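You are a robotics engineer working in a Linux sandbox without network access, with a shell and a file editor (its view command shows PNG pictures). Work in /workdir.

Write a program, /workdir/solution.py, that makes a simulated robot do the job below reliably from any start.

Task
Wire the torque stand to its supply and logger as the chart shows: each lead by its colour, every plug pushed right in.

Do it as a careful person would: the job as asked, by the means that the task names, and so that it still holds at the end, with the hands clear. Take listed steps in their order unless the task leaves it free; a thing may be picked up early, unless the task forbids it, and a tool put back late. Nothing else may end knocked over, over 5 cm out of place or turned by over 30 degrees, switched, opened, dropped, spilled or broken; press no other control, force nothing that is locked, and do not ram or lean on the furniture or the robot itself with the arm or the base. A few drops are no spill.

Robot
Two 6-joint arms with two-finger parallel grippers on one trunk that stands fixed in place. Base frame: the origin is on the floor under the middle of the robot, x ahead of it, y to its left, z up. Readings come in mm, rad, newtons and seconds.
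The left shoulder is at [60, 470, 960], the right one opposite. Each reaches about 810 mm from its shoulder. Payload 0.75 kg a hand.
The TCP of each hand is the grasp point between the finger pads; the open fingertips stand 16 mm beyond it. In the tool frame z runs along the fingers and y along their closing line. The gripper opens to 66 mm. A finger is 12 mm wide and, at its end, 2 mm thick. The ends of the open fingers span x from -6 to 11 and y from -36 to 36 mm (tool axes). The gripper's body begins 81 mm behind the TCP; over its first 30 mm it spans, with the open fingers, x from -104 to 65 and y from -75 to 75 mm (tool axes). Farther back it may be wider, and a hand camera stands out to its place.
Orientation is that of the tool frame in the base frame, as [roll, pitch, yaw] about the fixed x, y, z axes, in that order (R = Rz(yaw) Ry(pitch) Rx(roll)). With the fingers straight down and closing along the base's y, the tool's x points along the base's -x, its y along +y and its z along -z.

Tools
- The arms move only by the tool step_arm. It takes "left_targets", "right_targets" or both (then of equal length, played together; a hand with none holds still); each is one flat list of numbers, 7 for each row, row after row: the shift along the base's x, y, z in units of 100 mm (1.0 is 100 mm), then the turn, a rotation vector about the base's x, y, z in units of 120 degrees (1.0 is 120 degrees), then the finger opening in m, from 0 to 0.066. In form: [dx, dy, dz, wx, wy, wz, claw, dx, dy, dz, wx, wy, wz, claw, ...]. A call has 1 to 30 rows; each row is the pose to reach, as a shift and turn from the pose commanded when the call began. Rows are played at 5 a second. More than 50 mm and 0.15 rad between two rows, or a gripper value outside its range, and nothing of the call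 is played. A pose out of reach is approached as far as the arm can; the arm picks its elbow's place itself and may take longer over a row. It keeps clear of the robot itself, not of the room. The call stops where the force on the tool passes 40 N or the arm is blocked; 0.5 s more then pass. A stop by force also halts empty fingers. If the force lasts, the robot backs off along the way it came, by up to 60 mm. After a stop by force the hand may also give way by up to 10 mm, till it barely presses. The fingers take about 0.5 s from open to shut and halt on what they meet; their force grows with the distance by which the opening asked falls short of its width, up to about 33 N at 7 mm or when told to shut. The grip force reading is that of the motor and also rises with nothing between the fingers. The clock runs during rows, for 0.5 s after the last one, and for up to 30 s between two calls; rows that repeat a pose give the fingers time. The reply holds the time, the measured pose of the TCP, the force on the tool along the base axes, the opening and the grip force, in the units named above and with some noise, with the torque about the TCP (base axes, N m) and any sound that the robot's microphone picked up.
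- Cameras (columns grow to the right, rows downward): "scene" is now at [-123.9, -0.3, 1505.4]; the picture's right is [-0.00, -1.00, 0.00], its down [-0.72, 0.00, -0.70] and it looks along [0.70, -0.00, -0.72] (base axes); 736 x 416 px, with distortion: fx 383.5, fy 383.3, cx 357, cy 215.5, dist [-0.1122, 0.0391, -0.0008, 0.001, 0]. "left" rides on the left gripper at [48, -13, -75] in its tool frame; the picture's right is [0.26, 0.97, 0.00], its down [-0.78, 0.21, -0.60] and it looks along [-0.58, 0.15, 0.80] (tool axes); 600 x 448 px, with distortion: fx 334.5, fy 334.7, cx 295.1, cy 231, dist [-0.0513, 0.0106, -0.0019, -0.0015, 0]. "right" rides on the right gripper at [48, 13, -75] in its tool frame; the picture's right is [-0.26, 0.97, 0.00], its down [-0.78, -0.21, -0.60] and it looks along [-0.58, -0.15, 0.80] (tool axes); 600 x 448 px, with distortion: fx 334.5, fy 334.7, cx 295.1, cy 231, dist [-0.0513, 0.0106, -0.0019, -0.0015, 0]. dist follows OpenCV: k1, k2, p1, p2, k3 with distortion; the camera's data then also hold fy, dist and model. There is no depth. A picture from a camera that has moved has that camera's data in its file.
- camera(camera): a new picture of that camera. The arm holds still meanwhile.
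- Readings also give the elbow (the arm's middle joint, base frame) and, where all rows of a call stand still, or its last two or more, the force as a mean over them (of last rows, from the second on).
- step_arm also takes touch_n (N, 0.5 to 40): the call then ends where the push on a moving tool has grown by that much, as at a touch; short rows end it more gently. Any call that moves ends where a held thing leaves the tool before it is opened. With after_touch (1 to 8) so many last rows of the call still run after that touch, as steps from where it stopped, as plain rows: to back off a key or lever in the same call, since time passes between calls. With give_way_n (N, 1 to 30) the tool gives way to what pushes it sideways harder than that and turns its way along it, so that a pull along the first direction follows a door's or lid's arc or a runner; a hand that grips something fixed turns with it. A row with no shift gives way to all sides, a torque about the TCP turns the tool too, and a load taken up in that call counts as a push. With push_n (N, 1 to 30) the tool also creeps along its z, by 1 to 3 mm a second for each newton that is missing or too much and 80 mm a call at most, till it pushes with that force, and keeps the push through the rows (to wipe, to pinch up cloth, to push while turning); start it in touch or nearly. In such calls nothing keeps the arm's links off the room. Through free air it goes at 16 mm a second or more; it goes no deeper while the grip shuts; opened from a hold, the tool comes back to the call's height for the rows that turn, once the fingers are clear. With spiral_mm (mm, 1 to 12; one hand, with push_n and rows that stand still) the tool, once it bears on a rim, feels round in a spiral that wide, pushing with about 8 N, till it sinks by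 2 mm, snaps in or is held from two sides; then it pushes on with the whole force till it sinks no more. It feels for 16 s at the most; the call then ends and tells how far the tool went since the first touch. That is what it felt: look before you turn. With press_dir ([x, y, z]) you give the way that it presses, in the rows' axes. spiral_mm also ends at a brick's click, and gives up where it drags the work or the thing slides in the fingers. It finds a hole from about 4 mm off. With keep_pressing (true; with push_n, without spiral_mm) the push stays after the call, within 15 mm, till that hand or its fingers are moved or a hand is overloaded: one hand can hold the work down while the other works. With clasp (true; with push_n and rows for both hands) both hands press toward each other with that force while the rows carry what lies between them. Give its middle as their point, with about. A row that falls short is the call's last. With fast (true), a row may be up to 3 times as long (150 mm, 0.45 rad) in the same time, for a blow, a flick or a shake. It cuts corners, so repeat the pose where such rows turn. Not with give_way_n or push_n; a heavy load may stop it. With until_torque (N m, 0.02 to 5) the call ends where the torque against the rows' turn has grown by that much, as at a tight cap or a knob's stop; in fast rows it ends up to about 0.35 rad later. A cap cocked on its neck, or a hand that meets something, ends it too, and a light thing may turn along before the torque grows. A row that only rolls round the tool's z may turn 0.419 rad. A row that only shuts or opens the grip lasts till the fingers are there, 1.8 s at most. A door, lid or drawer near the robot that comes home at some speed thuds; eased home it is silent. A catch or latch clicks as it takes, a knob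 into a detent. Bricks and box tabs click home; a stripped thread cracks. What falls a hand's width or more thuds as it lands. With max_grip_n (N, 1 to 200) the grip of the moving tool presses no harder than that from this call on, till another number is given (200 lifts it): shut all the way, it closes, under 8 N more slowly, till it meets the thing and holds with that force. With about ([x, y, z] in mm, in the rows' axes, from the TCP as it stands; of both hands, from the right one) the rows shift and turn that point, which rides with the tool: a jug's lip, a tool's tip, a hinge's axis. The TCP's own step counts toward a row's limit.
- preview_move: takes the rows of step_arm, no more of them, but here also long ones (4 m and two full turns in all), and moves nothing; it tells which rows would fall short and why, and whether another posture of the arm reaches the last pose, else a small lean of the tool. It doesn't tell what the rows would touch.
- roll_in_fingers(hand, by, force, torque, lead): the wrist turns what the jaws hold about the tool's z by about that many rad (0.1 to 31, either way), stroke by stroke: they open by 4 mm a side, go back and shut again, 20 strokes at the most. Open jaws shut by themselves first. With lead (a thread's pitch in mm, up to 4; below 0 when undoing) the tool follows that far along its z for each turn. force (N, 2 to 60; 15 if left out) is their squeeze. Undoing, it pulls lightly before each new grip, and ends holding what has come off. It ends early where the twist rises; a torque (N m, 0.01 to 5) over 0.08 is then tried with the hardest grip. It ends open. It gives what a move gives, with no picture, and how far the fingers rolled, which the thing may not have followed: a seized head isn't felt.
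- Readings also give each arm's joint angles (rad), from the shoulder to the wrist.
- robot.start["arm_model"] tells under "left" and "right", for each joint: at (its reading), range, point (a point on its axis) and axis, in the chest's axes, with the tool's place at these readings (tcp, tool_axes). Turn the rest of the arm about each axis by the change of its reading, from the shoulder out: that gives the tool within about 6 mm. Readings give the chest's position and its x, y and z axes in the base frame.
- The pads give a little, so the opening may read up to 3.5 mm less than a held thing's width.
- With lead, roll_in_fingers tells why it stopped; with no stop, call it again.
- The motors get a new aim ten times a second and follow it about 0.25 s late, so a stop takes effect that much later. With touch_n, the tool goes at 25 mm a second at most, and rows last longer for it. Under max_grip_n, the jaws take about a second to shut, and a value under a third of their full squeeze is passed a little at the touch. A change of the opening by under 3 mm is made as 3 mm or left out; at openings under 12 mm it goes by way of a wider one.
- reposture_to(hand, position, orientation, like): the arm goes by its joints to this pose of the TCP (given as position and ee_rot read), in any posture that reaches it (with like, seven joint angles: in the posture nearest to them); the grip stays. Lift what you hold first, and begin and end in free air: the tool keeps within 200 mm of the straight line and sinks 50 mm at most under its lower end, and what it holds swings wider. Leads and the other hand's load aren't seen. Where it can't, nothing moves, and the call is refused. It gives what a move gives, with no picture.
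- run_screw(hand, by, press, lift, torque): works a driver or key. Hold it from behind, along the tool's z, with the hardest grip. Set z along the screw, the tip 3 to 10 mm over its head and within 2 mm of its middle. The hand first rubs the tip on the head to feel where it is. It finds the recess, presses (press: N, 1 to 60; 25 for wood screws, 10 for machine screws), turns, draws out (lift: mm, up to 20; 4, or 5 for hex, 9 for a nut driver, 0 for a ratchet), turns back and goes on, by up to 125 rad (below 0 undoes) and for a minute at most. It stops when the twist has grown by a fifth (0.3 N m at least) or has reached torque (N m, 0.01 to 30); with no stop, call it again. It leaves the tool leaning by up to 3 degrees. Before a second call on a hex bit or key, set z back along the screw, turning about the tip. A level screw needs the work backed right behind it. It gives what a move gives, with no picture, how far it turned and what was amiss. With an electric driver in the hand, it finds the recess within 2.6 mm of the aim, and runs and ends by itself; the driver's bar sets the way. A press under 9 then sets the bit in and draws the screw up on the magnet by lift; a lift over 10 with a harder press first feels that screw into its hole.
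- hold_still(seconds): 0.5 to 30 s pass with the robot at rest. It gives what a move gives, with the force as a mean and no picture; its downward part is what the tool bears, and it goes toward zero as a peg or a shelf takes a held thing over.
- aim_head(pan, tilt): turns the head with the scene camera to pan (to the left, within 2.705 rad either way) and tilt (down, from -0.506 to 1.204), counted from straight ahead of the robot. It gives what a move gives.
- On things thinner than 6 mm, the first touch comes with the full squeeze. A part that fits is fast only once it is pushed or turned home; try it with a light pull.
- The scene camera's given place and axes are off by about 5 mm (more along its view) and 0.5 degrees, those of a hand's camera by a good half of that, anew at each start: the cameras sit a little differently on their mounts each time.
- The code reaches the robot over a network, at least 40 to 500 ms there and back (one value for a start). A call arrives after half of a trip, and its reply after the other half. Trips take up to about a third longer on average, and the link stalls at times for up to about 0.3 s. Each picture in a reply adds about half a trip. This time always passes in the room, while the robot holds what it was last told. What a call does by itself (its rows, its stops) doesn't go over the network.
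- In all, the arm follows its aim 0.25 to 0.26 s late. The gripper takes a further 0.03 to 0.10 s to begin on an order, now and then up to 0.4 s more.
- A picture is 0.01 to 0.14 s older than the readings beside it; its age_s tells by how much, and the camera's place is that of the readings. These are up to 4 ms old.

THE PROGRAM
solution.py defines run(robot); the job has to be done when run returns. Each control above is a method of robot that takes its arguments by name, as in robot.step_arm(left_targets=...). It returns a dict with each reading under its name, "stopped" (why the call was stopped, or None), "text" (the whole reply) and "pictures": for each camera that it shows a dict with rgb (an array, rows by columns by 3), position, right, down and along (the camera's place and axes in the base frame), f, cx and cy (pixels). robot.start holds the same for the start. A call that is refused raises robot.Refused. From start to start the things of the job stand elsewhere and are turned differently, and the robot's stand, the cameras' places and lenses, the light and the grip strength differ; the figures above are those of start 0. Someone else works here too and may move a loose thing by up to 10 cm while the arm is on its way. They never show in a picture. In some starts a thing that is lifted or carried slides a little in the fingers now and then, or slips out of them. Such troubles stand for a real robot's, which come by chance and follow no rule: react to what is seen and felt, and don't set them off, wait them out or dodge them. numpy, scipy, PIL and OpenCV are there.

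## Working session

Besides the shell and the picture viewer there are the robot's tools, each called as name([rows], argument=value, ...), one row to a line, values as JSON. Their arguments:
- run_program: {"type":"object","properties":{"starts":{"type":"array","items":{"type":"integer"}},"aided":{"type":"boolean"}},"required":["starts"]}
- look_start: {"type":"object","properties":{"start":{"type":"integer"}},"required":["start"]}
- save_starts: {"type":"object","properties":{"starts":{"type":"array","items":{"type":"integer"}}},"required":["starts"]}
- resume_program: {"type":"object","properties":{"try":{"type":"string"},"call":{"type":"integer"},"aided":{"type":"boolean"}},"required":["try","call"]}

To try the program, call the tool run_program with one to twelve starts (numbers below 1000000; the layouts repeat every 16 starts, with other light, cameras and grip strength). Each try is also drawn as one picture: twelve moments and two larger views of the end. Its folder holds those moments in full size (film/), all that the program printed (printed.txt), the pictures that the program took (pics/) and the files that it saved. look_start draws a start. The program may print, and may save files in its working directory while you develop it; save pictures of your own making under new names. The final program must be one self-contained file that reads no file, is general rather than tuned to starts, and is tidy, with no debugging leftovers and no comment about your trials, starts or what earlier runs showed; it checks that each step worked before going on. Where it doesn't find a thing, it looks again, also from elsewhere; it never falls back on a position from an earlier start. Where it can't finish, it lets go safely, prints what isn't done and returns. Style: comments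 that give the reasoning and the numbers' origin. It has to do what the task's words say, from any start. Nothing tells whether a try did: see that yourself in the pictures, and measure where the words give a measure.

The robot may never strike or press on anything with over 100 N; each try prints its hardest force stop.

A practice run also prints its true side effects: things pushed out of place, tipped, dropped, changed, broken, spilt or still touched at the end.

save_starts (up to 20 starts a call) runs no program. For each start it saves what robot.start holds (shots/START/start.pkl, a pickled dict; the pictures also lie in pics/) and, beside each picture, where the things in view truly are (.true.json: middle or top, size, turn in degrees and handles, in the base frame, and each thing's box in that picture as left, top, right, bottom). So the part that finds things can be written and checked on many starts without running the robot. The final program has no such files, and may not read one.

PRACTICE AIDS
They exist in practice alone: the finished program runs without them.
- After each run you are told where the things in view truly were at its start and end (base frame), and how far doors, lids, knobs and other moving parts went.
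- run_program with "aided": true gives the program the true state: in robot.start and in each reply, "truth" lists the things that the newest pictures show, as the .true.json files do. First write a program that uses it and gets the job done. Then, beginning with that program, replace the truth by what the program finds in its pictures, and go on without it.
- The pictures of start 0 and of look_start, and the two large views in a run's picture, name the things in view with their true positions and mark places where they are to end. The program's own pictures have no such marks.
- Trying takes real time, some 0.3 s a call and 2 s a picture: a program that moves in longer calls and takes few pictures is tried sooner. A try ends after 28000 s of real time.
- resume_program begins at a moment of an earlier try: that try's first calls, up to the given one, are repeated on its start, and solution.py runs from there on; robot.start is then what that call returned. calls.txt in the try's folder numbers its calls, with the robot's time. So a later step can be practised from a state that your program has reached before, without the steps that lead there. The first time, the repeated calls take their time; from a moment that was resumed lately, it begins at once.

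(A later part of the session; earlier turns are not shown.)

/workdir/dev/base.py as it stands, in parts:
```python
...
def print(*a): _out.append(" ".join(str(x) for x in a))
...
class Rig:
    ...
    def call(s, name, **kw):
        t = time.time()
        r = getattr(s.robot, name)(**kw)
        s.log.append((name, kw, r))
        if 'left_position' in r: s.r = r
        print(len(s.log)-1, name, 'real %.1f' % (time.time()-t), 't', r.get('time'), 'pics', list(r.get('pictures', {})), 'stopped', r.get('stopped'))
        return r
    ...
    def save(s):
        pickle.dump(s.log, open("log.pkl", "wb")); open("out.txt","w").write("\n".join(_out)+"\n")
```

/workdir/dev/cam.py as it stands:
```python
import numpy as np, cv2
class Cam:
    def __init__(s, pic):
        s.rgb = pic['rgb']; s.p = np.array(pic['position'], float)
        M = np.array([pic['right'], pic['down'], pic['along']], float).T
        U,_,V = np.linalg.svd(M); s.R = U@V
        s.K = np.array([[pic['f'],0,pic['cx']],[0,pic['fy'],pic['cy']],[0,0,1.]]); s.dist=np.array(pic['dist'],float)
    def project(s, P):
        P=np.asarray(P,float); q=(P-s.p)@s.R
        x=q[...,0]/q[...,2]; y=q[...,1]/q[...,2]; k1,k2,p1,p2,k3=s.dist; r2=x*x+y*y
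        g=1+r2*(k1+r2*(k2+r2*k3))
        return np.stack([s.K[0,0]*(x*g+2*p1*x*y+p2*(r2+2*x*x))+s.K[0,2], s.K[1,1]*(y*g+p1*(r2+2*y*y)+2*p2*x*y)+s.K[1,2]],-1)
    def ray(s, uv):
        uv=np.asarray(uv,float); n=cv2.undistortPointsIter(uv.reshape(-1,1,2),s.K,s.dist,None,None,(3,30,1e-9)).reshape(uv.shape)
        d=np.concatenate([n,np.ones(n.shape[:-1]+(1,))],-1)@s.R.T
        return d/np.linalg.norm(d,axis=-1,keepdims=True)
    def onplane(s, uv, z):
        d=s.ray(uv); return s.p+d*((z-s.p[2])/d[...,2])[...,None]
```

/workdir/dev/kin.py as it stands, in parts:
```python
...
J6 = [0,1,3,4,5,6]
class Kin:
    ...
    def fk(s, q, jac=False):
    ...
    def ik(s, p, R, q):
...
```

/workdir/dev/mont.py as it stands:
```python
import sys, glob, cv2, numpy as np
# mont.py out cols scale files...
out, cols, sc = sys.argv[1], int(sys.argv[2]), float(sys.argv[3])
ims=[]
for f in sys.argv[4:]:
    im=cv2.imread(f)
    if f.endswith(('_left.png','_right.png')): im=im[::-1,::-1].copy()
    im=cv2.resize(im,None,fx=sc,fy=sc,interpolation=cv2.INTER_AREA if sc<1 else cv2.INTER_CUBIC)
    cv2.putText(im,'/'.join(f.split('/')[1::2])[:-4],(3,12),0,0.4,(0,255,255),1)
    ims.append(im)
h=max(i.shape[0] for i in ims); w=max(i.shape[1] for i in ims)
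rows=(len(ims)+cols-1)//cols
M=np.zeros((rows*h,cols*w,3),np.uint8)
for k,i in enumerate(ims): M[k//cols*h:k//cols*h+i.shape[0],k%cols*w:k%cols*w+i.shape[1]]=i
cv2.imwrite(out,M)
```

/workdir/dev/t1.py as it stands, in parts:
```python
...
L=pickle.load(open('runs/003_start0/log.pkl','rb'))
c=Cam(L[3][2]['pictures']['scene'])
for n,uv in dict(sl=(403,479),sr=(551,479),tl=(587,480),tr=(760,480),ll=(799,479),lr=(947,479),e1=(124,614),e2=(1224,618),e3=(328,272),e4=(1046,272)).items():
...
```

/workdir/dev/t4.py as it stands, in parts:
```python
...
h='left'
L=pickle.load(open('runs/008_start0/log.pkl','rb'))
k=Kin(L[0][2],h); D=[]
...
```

run_program(starts=[0,16,32], aided=true)

```text
start 0: the program ran to its end; ended at 111 s after 126 calls; force stops 0; side effects: none; picture: runs/009_start0/film.png
truly, at the start (base frame, mm): red lead middle [357.0, 430.0, 743.0]; red plug middle [374.0, 298.0, 746.0], turned 16.0 degrees; red plug middle [411.0, 309.0, 746.0], turned 16.0 degrees; blue lead middle [491.0, 354.0, 743.0]; blue plug middle [439.0, 232.0, 746.0], turned -26.0 degrees; blue plug middle [473.0, 216.0, 746.0], turned -26.0 degrees; black lead middle [395.0, -9.0, 742.0]; black plug middle [432.0, 109.0, 746.0], turned 32.0 degrees; black plug middle [465.0, 128.0, 746.0], turned 32.0 degrees; yellow lead middle [447.0, -124.0, 743.0]; yellow plug middle [421.0, 3.0, 746.0], turned 3.0 degrees; yellow plug middle [459.0, 5.0, 746.0], turned 3.0 degrees; white lead middle [416.0, -304.0, 743.0]; white plug middle [365.0, -180.0, 746.0], turned 14.0 degrees; white plug middle [402.0, -171.0, 746.0], turned 14.0 degrees
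truly, at the end (base frame, mm): red lead middle [357.0, 430.0, 743.0]; red plug middle [374.0, 298.0, 746.0], turned 16.0 degrees; red plug middle [411.0, 309.0, 746.0], turned 16.0 degrees; blue lead middle [491.0, 354.0, 743.0]; blue plug middle [439.0, 232.0, 746.0], turned -26.0 degrees; blue plug middle [473.0, 216.0, 746.0], turned -26.0 degrees; black lead middle [395.0, -9.0, 742.0]; black plug middle [432.0, 109.0, 746.0], turned 32.0 degrees; black plug middle [465.0, 128.0, 746.0], turned 32.0 degrees; yellow lead middle [447.0, -124.0, 743.0]; yellow plug middle [421.0, 3.0, 746.0], turned 3.0 degrees; yellow plug middle [459.0, 5.0, 746.0], turned 3.0 degrees; white lead middle [416.0, -304.0, 743.0]; white plug middle [365.0, -180.0, 746.0], turned 14.0 degrees; white plug middle [402.0, -171.0, 746.0], turned 14.0 degrees

start 16: the program ran to its end; ended at 106 s after 126 calls; force stops 0; side effects: none; picture: runs/009_start16/film.png
truly, at the start (base frame, mm): red lead middle [357.0, 430.0, 743.0]; red plug middle [374.0, 298.0, 746.0], turned 16.0 degrees; red plug middle [411.0, 309.0, 746.0], turned 16.0 degrees; blue lead middle [491.0, 354.0, 743.0]; blue plug middle [439.0, 232.0, 746.0], turned -26.0 degrees; blue plug middle [473.0, 216.0, 746.0], turned -26.0 degrees; black lead middle [395.0, -9.0, 742.0]; black plug middle [432.0, 109.0, 746.0], turned 32.0 degrees; black plug middle [465.0, 128.0, 746.0], turned 32.0 degrees; yellow lead middle [447.0, -124.0, 743.0]; yellow plug middle [421.0, 3.0, 746.0], turned 3.0 degrees; yellow plug middle [459.0, 5.0, 746.0], turned 3.0 degrees; white lead middle [416.0, -304.0, 743.0]; white plug middle [365.0, -180.0, 746.0], turned 14.0 degrees; white plug middle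 [402.0, -171.0, 746.0], turned 14.0 degrees
truly, at the end (base frame, mm): red lead middle [357.0, 430.0, 743.0]; red plug middle [374.0, 298.0, 746.0], turned 16.0 degrees; red plug middle [411.0, 309.0, 746.0], turned 16.0 degrees; blue lead middle [491.0, 354.0, 743.0]; blue plug middle [439.0, 232.0, 746.0], turned -26.0 degrees; blue plug middle [473.0, 216.0, 746.0], turned -26.0 degrees; black lead middle [395.0, -9.0, 742.0]; black plug middle [432.0, 109.0, 746.0], turned 32.0 degrees; black plug middle [465.0, 128.0, 746.0], turned 32.0 degrees; yellow lead middle [447.0, -124.0, 743.0]; yellow plug middle [421.0, 3.0, 746.0], turned 3.0 degrees; yellow plug middle [459.0, 5.0, 746.0], turned 3.0 degrees; white lead middle [416.0, -304.0, 743.0]; white plug middle [365.0, -180.0, 746.0], turned 14.0 degrees; white plug middle [402.0, -171.0, 746.0], turned 14.0 degrees

start 32: the program ran to its end; ended at 135 s after 126 calls; force stops 0; side effects: none; picture: runs/009_start32/film.png
truly, at the start (base frame, mm): red lead middle [357.0, 430.0, 743.0]; red plug middle [374.0, 298.0, 746.0], turned 16.0 degrees; red plug middle [411.0, 309.0, 746.0], turned 16.0 degrees; blue lead middle [491.0, 354.0, 743.0]; blue plug middle [439.0, 232.0, 746.0], turned -26.0 degrees; blue plug middle [473.0, 216.0, 746.0], turned -26.0 degrees; black lead middle [395.0, -9.0, 742.0]; black plug middle [432.0, 109.0, 746.0], turned 32.0 degrees; black plug middle [465.0, 128.0, 746.0], turned 32.0 degrees; yellow lead middle [447.0, -124.0, 743.0]; yellow plug middle [421.0, 3.0, 746.0], turned 3.0 degrees; yellow plug middle [459.0, 5.0, 746.0], turned 3.0 degrees; white lead middle [416.0, -304.0, 743.0]; white plug middle [365.0, -180.0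, 746.0], turned 14.0 degrees; white plug middle [402.0, -171.0, 746.0], turned 14.0 degrees
truly, at the end (base frame, mm): red lead middle [357.0, 430.0, 743.0]; red plug middle [374.0, 298.0, 746.0], turned 16.0 degrees; red plug middle [411.0, 309.0, 746.0], turned 16.0 degrees; blue lead middle [491.0, 354.0, 743.0]; blue plug middle [439.0, 232.0, 746.0], turned -26.0 degrees; blue plug middle [473.0, 216.0, 746.0], turned -26.0 degrees; black lead middle [395.0, -9.0, 742.0]; black plug middle [432.0, 109.0, 746.0], turned 32.0 degrees; black plug middle [465.0, 128.0, 746.0], turned 32.0 degrees; yellow lead middle [447.0, -124.0, 743.0]; yellow plug middle [421.0, 3.0, 746.0], turned 3.0 degrees; yellow plug middle [459.0, 5.0, 746.0], turned 3.0 degrees; white lead middle [416.0, -304.0, 743.0]; white plug middle [365.0, -180.0, 746.0], turned 14.0 degrees; white plug middle [402.0, -171.0, 746.0], turned 14.0 degrees
```

```bash
cd /workdir; python3 dev/mont.py tmp/a.png 6 0.5 $(ls runs/009_start0/pics/*.png | tail -n +4 | awk 'NR%2==1'); grep -c 'stopped None' runs/009*/out.txt;  grep 'stopped s' runs/009*/out.txt
```

```text
runs/009_start0/out.txt:126
runs/009_start16/out.txt:126
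runs/009_start32/out.txt:126
```

View /workdir/tmp/a.png

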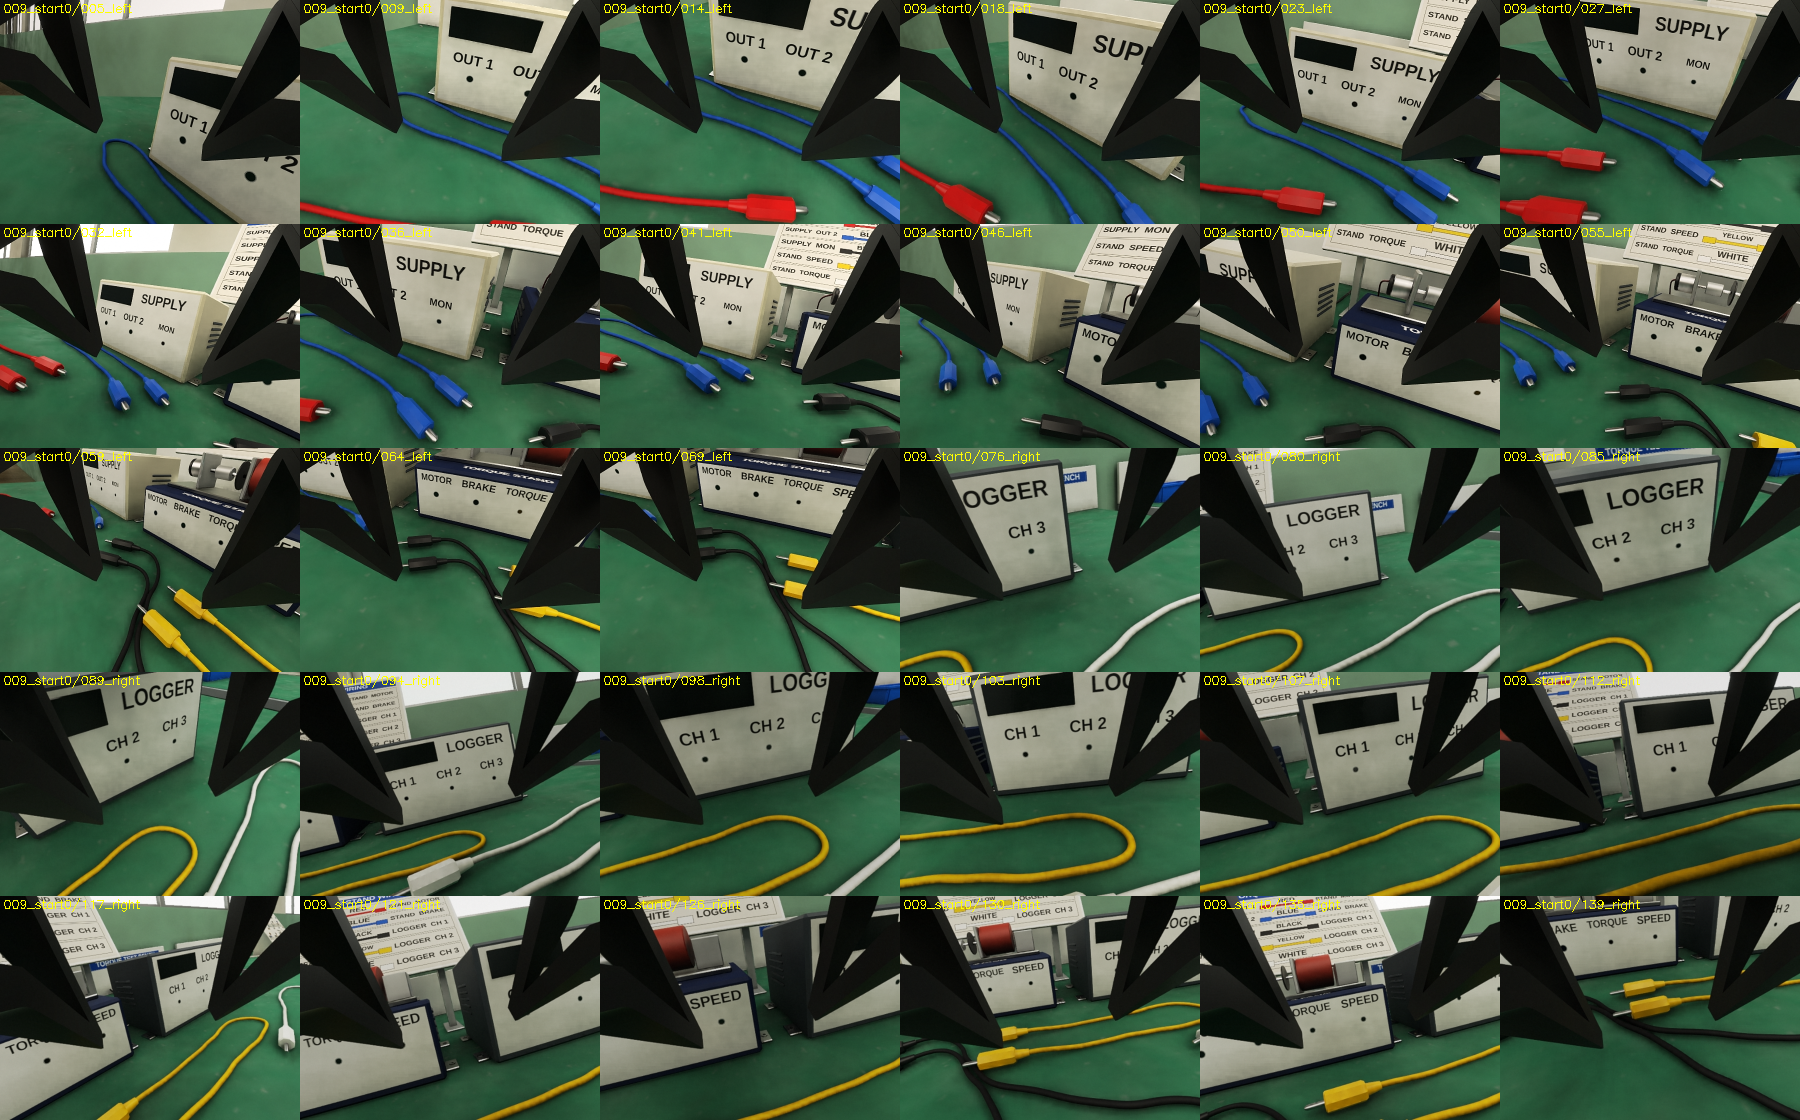

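```bash
cd /workdir; cat > dev/b1.py <<'EOF'
import pickle, sys, glob; sys.path.insert(0,'dev')
from cam import *
from kin import *
from scipy import ndimage as ndi
def views(run):
    L=pickle.load(open(run+'/log.pkl','rb')); last=L[0][2]; out=[]
    for n,kw,r in L[1:]:
        if 'left_position' in r: last=r
        if n=='camera' and kw['camera']!='scene':
            h=kw['camera']; out.append(dict(h=h,cam=Cam(r['pictures'][h]),r=last,run=run))
    return L[0][2],out
def blobs(rgb):
    g=rgb.astype(np.float32).mean(2); 
    mn=rgb.astype(np.float32).min(2)
    bg=cv2.morphologyEx(cv2.GaussianBlur(g,(0,0),1),cv2.MORPH_CLOSE,cv2.getStructuringElement(cv2.MORPH_ELLIPSE,(25,25)))
    bg=cv2.blur(bg,(5,5))
    ratio=g/(bg+1); m=(g<0.6*cv2.dilate(bg,np.ones((5,5))))
    n,lab,st,cen=cv2.connectedComponentsWithStats(m.astype(np.uint8))
    out=[]
    for i in range(1,n):
        x,y,w,h,a=st[i]
        if a<8 or a>1500 or w>70 or h>70 or x<4 or y<4 or x+w>596 or y+h>444: continue
        s=np.s_[y-4:y+h+4,x-4:x+w+4]; k=(lab[s]==i).astype(np.uint8)
        d1=cv2.dilate(k,np.ones((3,3)))>0; d3=cv2.dilate(k,np.ones((7,7)))>0
        ring=rgb[s][d3&~d1&(lab[s]==0)].astype(float)
        if len(ring)<5: continue
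        c=np.median(ring,0)
        if c.min()<60 or c.min()/c.max()<0.75: continue
        wt=np.clip((0.85-ratio[s])/0.5,0,1)*d1
        yy,xx=np.mgrid[s]
        out.append(((xx*wt).sum()/wt.sum(),(yy*wt).sum()/wt.sum(),a))
    return np.array(out).reshape(-1,3)
def onx(c,uv,X=525.):
    d=c.ray(uv); return c.p+d*((X-c.p[0])/d[...,0])[...,None]
if __name__=='__main__':
    st,V=views('runs/009_start0')
    ims=[]
    for i in (10,12,28,26,44,48,57,59):
        c=V[i]['cam']; y,z=np.meshgrid(np.arange(430,-330,-.5),np.arange(865,730,-.5))
        uv=c.project(np.stack([y*0+525,y,z],-1)).astype(np.float32)
        im=cv2.remap(c.rgb,uv[...,0],uv[...,1],1)[...,::-1].copy()
        b=blobs(c.rgb)
        for p in onx(c,b[:,:2]): cv2.circle(im,(int((430-p[1])*2),int((865-p[2])*2)),2,(0,0,255),-1)
        cv2.putText(im,str(i),(5,20),0,.7,(0,255,255),2); ims.append(im)
    cv2.imwrite('tmp/a.png',cv2.resize(np.vstack(ims),None,fx=.7,fy=.7,interpolation=cv2.INTER_AREA))
EOF
python3 dev/b1.py
```

```text
(no output)
```

View /workdir/tmp/a.png

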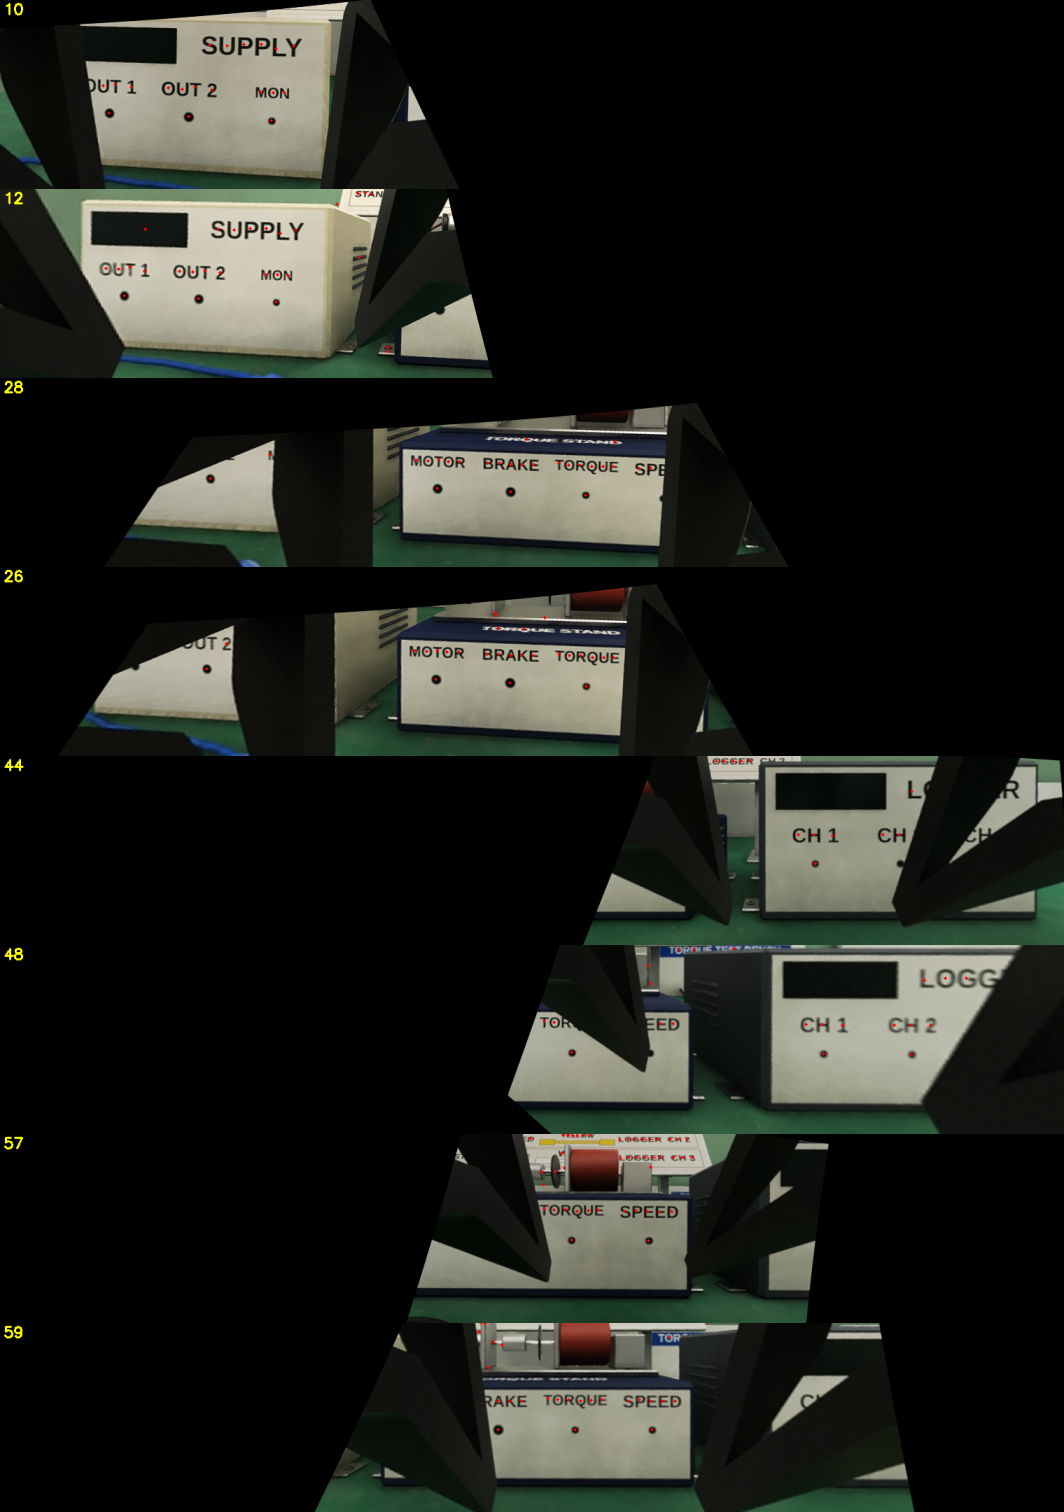

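```bash
cd /workdir; cat > dev/b2.py <<'EOF'
import sys; sys.path.insert(0,'dev')
from b1 import *
from scipy.optimize import least_squares
from scipy.spatial import cKDTree
from scipy.sparse import lil_matrix
np.set_printoptions(precision=2,suppress=True,linewidth=200)
V=[]
for s in (0,16,32):
    st,v=views(f'runs/009_start{s}')
    for x in v: x['s']=s
    V+=v
for v in V:
    v['b']=blobs(v['cam'].rgb); P=onx(v['cam'],v['b'][:,:2]); v['m']=np.c_[-P[:,1],P[:,2]-740]
YC=[-310,-47,215]   # -y of centres
def seed(i,holes_px,holes,lo,hi):
    # holes_px: in montage px (x, y within strip)
    m=V[i]['m']; g=np.array([[x/1.4-430,865-740-y/1.4] for x,y in holes_px])
    g=m[cKDTree(m).query(g)[1]]
    A,_=cv2.estimateAffinePartial2D(g,np.array([[h,45.] for h in holes]),method=cv2.LMEDS)
    m=m@A[:,:2].T+A[:,2]
    return m[(m[:,0]>lo)&(m[:,0]<hi)&(m[:,1]>40)&(m[:,1]<(100 if hi-lo>190 else 70))]
M=[seed(12,[(124,107),(199,110),(276,113)],[-60,0,60],-96,96),
   np.vstack([seed(28,[(437,111),(510,114),(585,117)],[-82.5,-27.5,27.5],-110,0),seed(59,[(498,107),(575,107),(652,107)],[-27.5,27.5,82.5],0,110)]),None]
M[0]=M[0][~((M[0][:,0]<-5)&(M[0][:,1]>75))]
# logger from view 38
m=V[38]['m']; m=m[(m[:,0]>110)&(m[:,0]<320)&(m[:,1]>20)&(m[:,1]<110)]
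lo=m[np.argsort(m[:,1])[:3]]; lo=lo[np.argsort(lo[:,0])]; print(lo)
A,_=cv2.estimateAffinePartial2D(lo,np.array([[-60,45.],[0,45],[60,45]]),method=cv2.LMEDS); m=m@A[:,:2].T+A[:,2]; M[2]=m[(m[:,1]<100)&~((m[:,0]<-5)&(m[:,1]>75))]
print([len(x) for x in M])
def proj(v,x,P):
    c=v['cam']; q=(P-c.p-x[:3])@Rot.from_rotvec(x[3:]/200).as_matrix()+c.p
    return c.project(q)
def P3(b,m): return np.c_[np.full(len(m),525.),-(m[:,0]+YC[b]),m[:,1]+740]
obs=[]
for vi,v in enumerate(V):
    if len(v['m'])<6: continue
    T=cKDTree(v['m'])
    for b in range(3):
        best=(0,)
        for a in np.radians(np.arange(-6,6.1,1)):
            for s in np.arange(.9,1.11,.02):
              for sh in (-.05,0,.05):
                m=(M[b]-[0,60])@(s*np.array([[np.cos(a),np.sin(a)],[-np.sin(a)+sh,np.cos(a)]]))+[YC[b],60]
                d=(v['m'][:,None]-m[None]).reshape(-1,2); d=d[np.abs(d).max(1)<28]
                if len(d)<7: continue
                D=(np.maximum(0,1-((d[:,None]-d[None])**2).sum(2)/6)).sum(1); k=D.argmax()
                if D[k]>best[0]: best=(D[k],m+d[k])
        if best[0]<5.5: continue
        d,j=T.query(best[1]); ok=d<2
        x=np.zeros(6)
        for it in range(3):
            x=least_squares(lambda x:np.r_[(proj(v,x,P3(b,M[b][ok]))-v['b'][j[ok],:2]).ravel(),x/30],x,loss='soft_l1').x
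            d,j=cKDTree(v['b'][:,:2]).query(proj(v,x,P3(b,M[b]))); ok=d<3
        if ok.sum()>=9: obs.append(dict(v=vi,b=b,x=x,i=np.where(ok)[0],uv=v['b'][j[ok],:2]))
print(len(obs))
for b in range(3):
    O=[o for o in obs if o['b']==b]; n=len(M[b]); H=[[-60,0,60],[-82.5,-27.5,27.5,82.5],[-60,0,60]][b]
    hi=cKDTree(M[b]).query([[h,45] for h in H])[1]
    def f(z):
        m=z[:2*n].reshape(n,2); r=[(proj(V[o['v']],z[2*n+6*k:2*n+6*k+6],P3(b,m[o['i']]))-o['uv']).ravel() for k,o in enumerate(O)]
        return np.r_[np.concatenate(r),30*(m[hi[[0,-1]]]-[[H[0],45],[H[-1],45]]).ravel()]
    z=np.r_[M[b].ravel(),np.concatenate([o['x'] for o in O])]
    S=lil_matrix((len(f(z)),len(z))); S[:,:2*n]=1; r0=0
    for k,o in enumerate(O): S[r0:r0+2*len(o['i']),2*n+6*k:2*n+6*k+6]=1; r0+=2*len(o['i'])
    from scipy.optimize._numdiff import approx_derivative
    for it in range(15):
        r=f(z); J=approx_derivative(f,z,method='2-point',abs_step=1e-4,sparsity=S).toarray(); w=1/np.sqrt(1+(r/.4)**2); w[-4:]=1
        z=z-np.linalg.solve((J*w[:,None]**2).T@J+1e-4*np.eye(len(z)),(J*w[:,None]**2).T@r)
    r=f(z); M[b]=z[:2*n].reshape(n,2); print(b,len(O),'med',np.median(np.abs(r)),'holes',M[b][hi].ravel())
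    for k,o in enumerate(O): o['x']=z[2*n+6*k:2*n+6*k+6]
pickle.dump((M,obs),open('tmp/bundle.pkl','wb'))
ims=[]
for b in range(3):
    u,w=np.meshgrid(np.arange(-125,125,.2)+.1,np.arange(120,-10,-.2)-.1); stack=[]
    for o in [o for o in obs if o['b']==b and V[o['v']]['s']==0]:
        v=V[o['v']]; uv=proj(v,o['x'],P3(b,np.c_[u.ravel(),w.ravel()])).reshape(u.shape+(2,)).astype(np.float32)
        g=v['cam'].rgb.astype(np.float32); dark=cv2.morphologyEx((g.max(2)<45).astype(np.uint8),cv2.MORPH_OPEN,np.ones((13,13)))
        n_,lab=cv2.connectedComponents(dark); f_=np.isin(lab,np.setdiff1d(np.r_[lab[200:,0],lab[200:,-1],lab[-1]],[0]))
        g[cv2.dilate(f_.astype(np.uint8),np.ones((21,21)))>0]=np.nan
        stack.append(cv2.remap(g.mean(2),uv[...,0],uv[...,1],1,borderValue=np.nan))
        stack[-1]/=np.nanpercentile(stack[-1][150:550,200:1050],70)
    ims.append(np.nan_to_num(np.nanmedian(stack,0)))
np.save('tmp/tex.npy',np.array(ims)); cv2.imwrite('tmp/a.png',np.vstack(ims)*220)
EOF
time python3 dev/b2.py 2>&1 | grep -v Warn
```

```text
  ims.append(np.nan_to_num(np.nanmedian(stack,0)))
[ WARN:0@36.763] global loadsave.cpp:1063 imwrite_ Unsupported depth image for selected encoder is fallbacked to CV_8U.
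[[148.05  50.21]
 [208.61  49.56]
 [268.99  48.94]]
[17, 25, 18]
124
0 41 med 0.03897976213596621 holes [-60.    45.    -0.05  45.01  60.    45.  ]
1 45 med 0.040719994925268566 holes [-82.5   45.   -27.49  44.99  27.52  44.98  82.5   45.  ]
2 38 med 0.040307373142724146 holes [-60.    45.    -0.02  45.    60.    45.  ]
real	0m36.986s
user	0m43.381s
sys	0m1.114s
```

View /workdir/tmp/a.png

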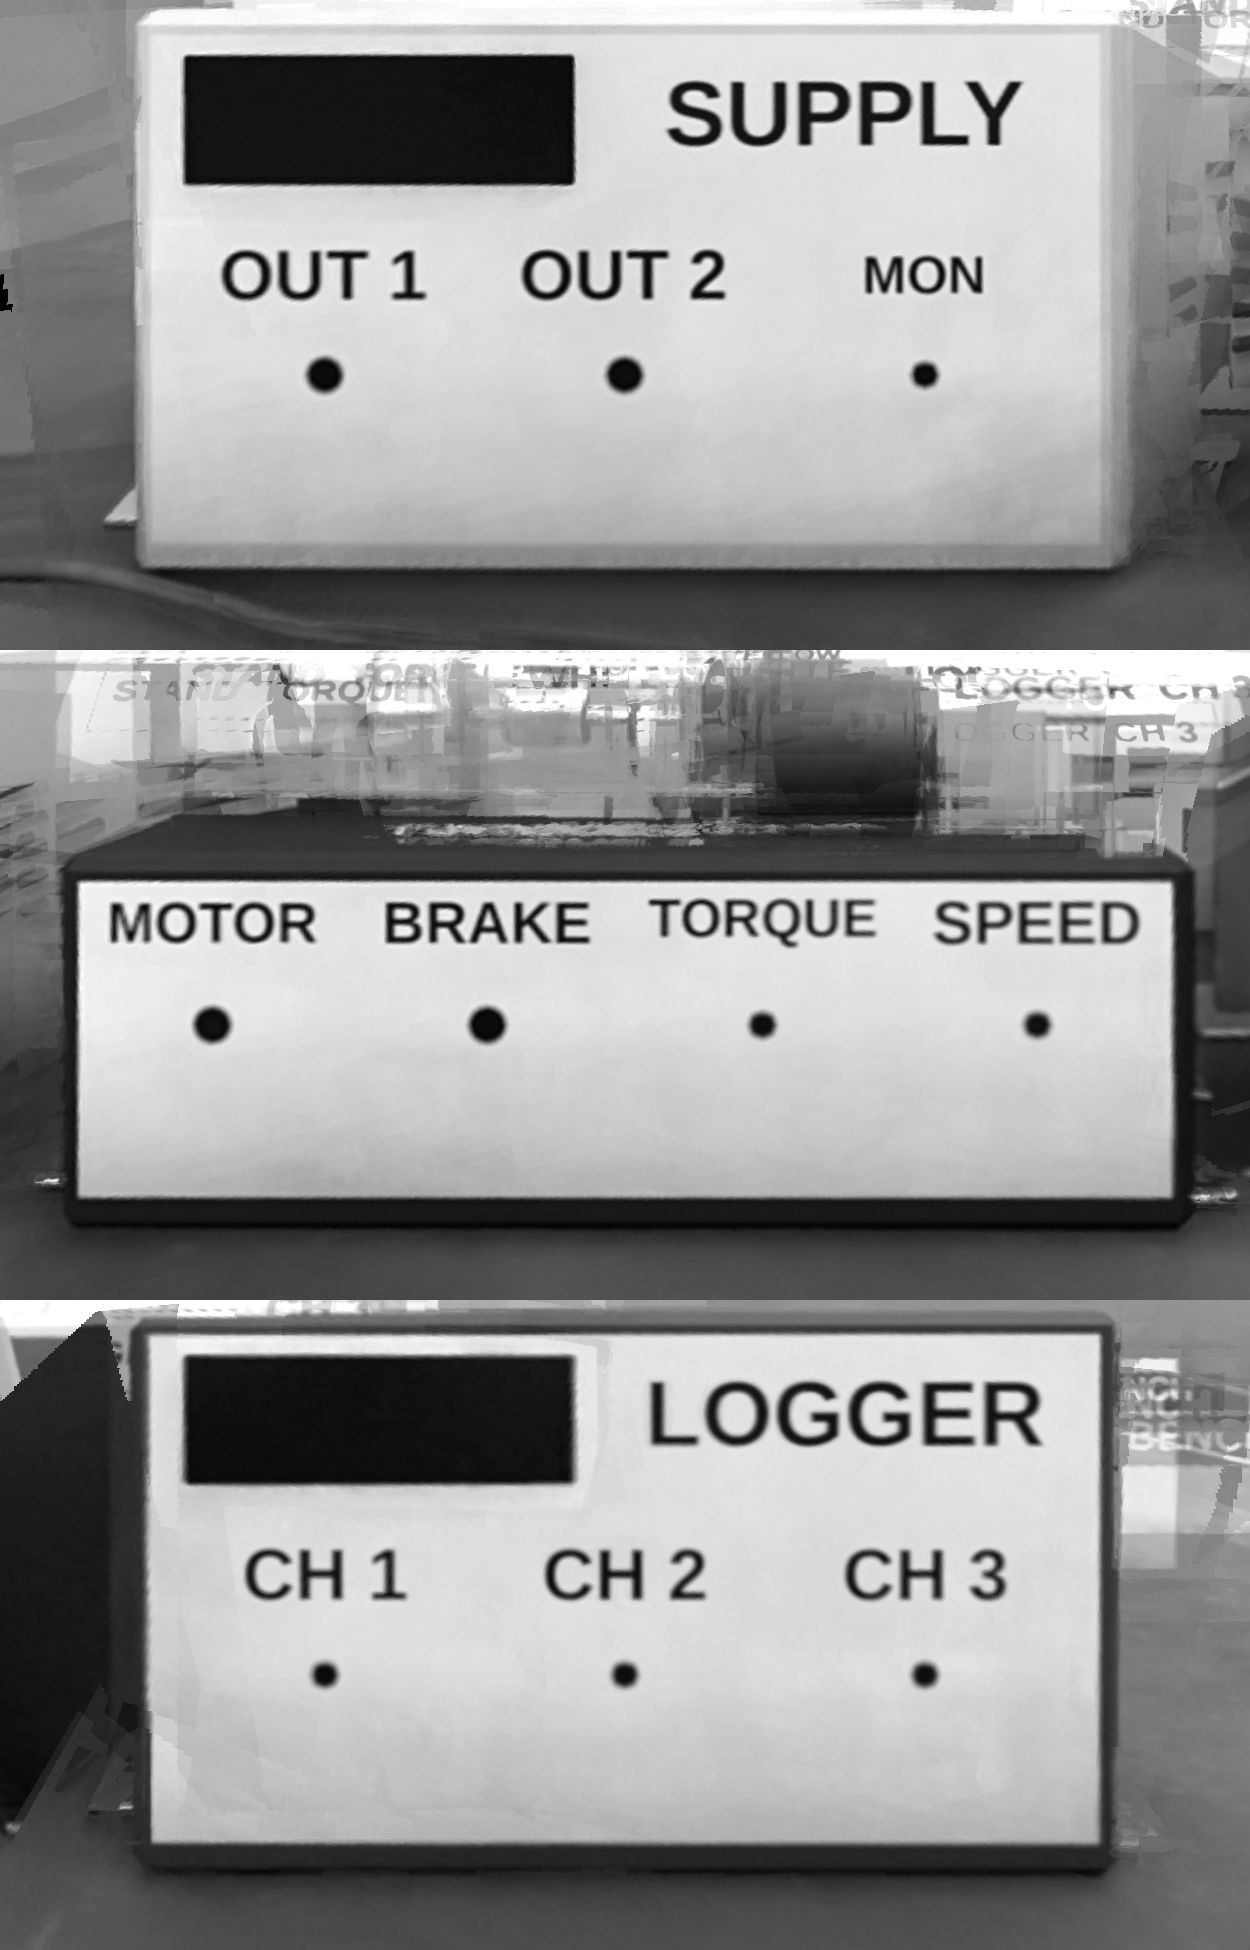

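```bash
cd /workdir; cat > dev/b3.py <<'EOF'
import sys; sys.path.insert(0,'dev')
from b1 import *
from scipy.optimize import least_squares
np.set_printoptions(precision=1,suppress=True,linewidth=200)
V=[];ST={}
for s in (0,16,32):
    st,v=views(f'runs/009_start{s}'); ST[s]=st
    for x in v: x['s']=s
    V+=v
M,obs=pickle.load(open('tmp/bundle.pkl','rb'))
YC=[-310,-47,215]
D=[]
for o in obs:
    if len(o['i'])<11: continue
    v=V[o['v']]; c=v['cam']; h=v['h']; r=v['r']
    # camera pose in box frame (origin: panel centre at hole height)
    p=c.p+o['x'][:3]-[525,-YC[o['b']],785]; R=Rot.from_rotvec(o['x'][3:]/200).as_matrix()@c.R
    K=Kin(ST[v['s']],h); Rt=Rot.from_euler('xyz',r[h+'_ee_rot']).as_matrix(); pt=np.array(r[h+'_position'])
    q=K.ik(pt,Rt,np.array(r[h+'_joint angles'])[J6]); _,_,J=K.fk(q,True)
    qp=np.array(V[o['v']-1]['r'][h+'_joint angles'])[J6]
    D.append(dict(s=v['s'],h=h,b=o['b'],p=p,R=R,pt=pt,Rt=Rt,cp=Rt.T@(c.p-pt),cR=Rt.T@c.R,q=q,J=J,K=K,dir=np.sign(q-qp),v=o['v']))
pickle.dump(D,open('tmp/D.pkl','wb'))
for d in D:
    if d['s']==0 or (d['s']==16 and d['h']=='left'):
        R=d['R']@d['cR'].T; p=d['p']+[525,-YC[d['b']],781]-R@d['cp']
        print(d['s'],d['h'][0],d['b'],'dp',p-d['pt'],'rot base',np.degrees(Rot.from_matrix(R@d['Rt'].T).as_rotvec()),'tool',np.degrees(Rot.from_matrix(d['Rt'].T@R).as_rotvec()),'q',d['q'],d['dir'].astype(int))
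EOF
python3 dev/b3.py | awk 'NR%2==1'
```

```text
0 l 0 dp [1.  3.5 3.1] rot base [-1.6  0.8  4. ] tool [ 0.6  0.8 -4.3] q [ 0.4  0.4  2.1 -0.2  0.5  0.6] [-1  1 -1  1 -1 -1]
0 l 0 dp [-0.1  4.8  1.9] rot base [-1.7  0.6  4. ] tool [-0.4  1.2 -4.2] q [ 0.6  0.4  1.9 -0.6  0.6  1.4] [ 1  1 -1 -1  1  1]
0 l 0 dp [0.9 8.2 3.6] rot base [-1.7  1.   4.1] tool [-0.9  0.9 -4.4] q [ 0.7  0.3  2.3 -1.4  0.3  1.9] [ 1  1  1 -1 -1  1]
0 l 0 dp [1.  6.6 2.8] rot base [-1.5  0.9  4.1] tool [-0.4  0.9 -4.3] q [ 0.7  0.4  2.1 -0.8  0.4  1.4] [ 1  1  1 -1 -1  1]
0 l 0 dp [-1.4  7.9  0.9] rot base [-1.7  0.6  3.6] tool [-1.7  1.2 -3.4] q [ 1.   0.6  1.9 -1.1  0.9  2.2] [ 1  1 -1  1  1  1]
0 l 0 dp [-1.7  9.8 -0.5] rot base [-1.8  0.2  3.2] tool [-2.4  0.7 -2.7] q [ 1.1  0.8  1.8 -1.5  1.2  2.5] [ 1  1 -1 -1  1  1]
0 l 1 dp [-2.   6.   2.8] rot base [-1.7  1.7  3.7] tool [-1.2  1.8 -3.9] q [ 1.   0.6  1.7 -1.1  0.7  1.8] [ 1  1 -1 -1  1  1]
0 l 1 dp [-1.5  6.   0.8] rot base [-1.8  0.9  3.7] tool [-1.4  1.  -3.8] q [ 1.   0.8  1.6 -1.2  0.7  2. ] [-1 -1  1 -1 -1  1]
0 l 1 dp [-0.3  6.8  1.6] rot base [-2.   1.9  3.5] tool [-1.7  1.6 -3.8] q [ 1.   0.7  1.5 -1.4  0.7  2. ] [ 1  1  1 -1 -1  1]
0 l 1 dp [-1.4  6.1 -0.1] rot base [-1.9  1.5  3.6] tool [-2.2  1.4 -3.4] q [ 1.2  0.9  1.5 -1.4  1.   2.2] [ 1  1  1 -1 -1  1]
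0 r 2 dp [-0.2 -4.1 -7.6] rot base [-0.2  0.5 -0.2] tool [0.3 0.5 0.1] q [ 0.7  0.4  2.3 -1.7  0.5  2.4] [-1 -1 -1  1 -1 -1]
0 r 2 dp [ 1.8 -1.9 -6.4] rot base [ 0.5 -0.5 -0.1] tool [-0.4 -0.5  0.3] q [ 0.6  0.5  1.8 -0.4  0.6  0.9] [-1  1  1 -1 -1 -1]
0 r 2 dp [ 3.  -2.5 -7.4] rot base [ 0.5 -0.5 -0. ] tool [-0.6 -0.3  0.2] q [ 0.7  0.6  1.6 -0.3  0.9  1.3] [ 1  1 -1  1  1  1]
0 r 2 dp [ 2.1 -5.6 -7. ] rot base [-0.7  0.8 -0.4] tool [ 0.7  0.8 -0.3] q [ 1.   0.5  2.2 -1.7  0.7  2.6] [ 1  1  1 -1  1  1]
0 r 2 dp [ 2.7 -5.4 -7. ] rot base [-0.7  1.1 -0.5] tool [ 0.8  1.1 -0.3] q [ 1.   0.6  2.  -1.7  0.7  2.5] [ 1  1  1 -1  1  1]
0 r 1 dp [-1.7 -2.5 -8.1] rot base [-0.   0.1  0.3] tool [-0.1  0.1 -0.2] q [ 1.1  0.7  1.6 -0.8  0.7  1.6] [ 1 -1  1 -1 -1  1]
0 r 1 dp [ 1.2 -2.  -7. ] rot base [-0.4  0.7  0.1] tool [ 0.2  0.7 -0.4] q [ 1.1  0.9  1.3 -1.1  0.9  1.8] [-1  1 -1  1 -1 -1]
0 r 1 dp [-0.8 -1.6 -8.4] rot base [ 0.1 -0.   0.4] tool [-0.3 -0.  -0.3] q [ 1.1  0.9  1.1 -0.5  1.   1.3] [ 1 -1 -1  1  1 -1]
16 l 0 dp [ 1.6  4.9 -3.9] rot base [-1.7  0.2  3.4] tool [ 0.8  0.2 -3.8] q [ 0.4  0.4  2.1 -0.2  0.5  0.6] [-1  1 -1  1 -1 -1]
16 l 0 dp [ 0.9  7.  -3.9] rot base [-1.6  0.6  3.6] tool [-0.3  1.  -3.9] q [ 0.6  0.4  1.9 -0.6  0.6  1.4] [ 1  1 -1 -1  1  1]
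16 l 0 dp [ 3.8  9.1 -3. ] rot base [-1.7  0.3  4. ] tool [-0.9  0.3 -4.2] q [ 0.6  0.3  2.3 -1.4  0.3  2. ] [ 1  1  1 -1 -1  1]
16 l 0 dp [ 2.7  7.5 -3.5] rot base [-1.5  0.6  3.9] tool [-0.3  0.7 -4.2] q [ 0.7  0.4  2.1 -0.8  0.4  1.4] [ 1  1  1 -1 -1  1]
16 l 0 dp [ 1.2 10.8 -4. ] rot base [-1.4  0.5  3.2] tool [-1.6  1.  -3. ] q [ 1.   0.6  1.9 -1.1  0.9  2.2] [ 1  1 -1  1  1  1]
16 l 1 dp [ 0.4  5.9 -3.4] rot base [-1.5  1.   3.5] tool [-0.7  0.9 -3.7] q [ 1.   0.6  1.7 -0.8  0.7  1.6] [ 1  1  1 -1 -1  1]
16 l 1 dp [-1.   0.7 -3. ] rot base [-1.1  1.6  2.6] tool [-1.   2.  -2.4] q [ 1.1  1.1  0.7 -0.4  1.4  1.7] [ 1  1 -1  1  1 -1]
16 l 1 dp [-1.7  1.5 -1.7] rot base [-1.2  1.7  3.1] tool [ 0.5  1.7 -3.3] q [ 1.   0.7  1.4 -0.2  0.9  1.1] [-1 -1 -1  1  1 -1]
16 l 1 dp [-1.6  0.9 -1.9] rot base [-1.2  1.6  3.1] tool [ 0.5  1.6 -3.3] q [ 1.   0.8  1.3 -0.2  1.   1.1] [-1  1 -1  1  1 -1]
```

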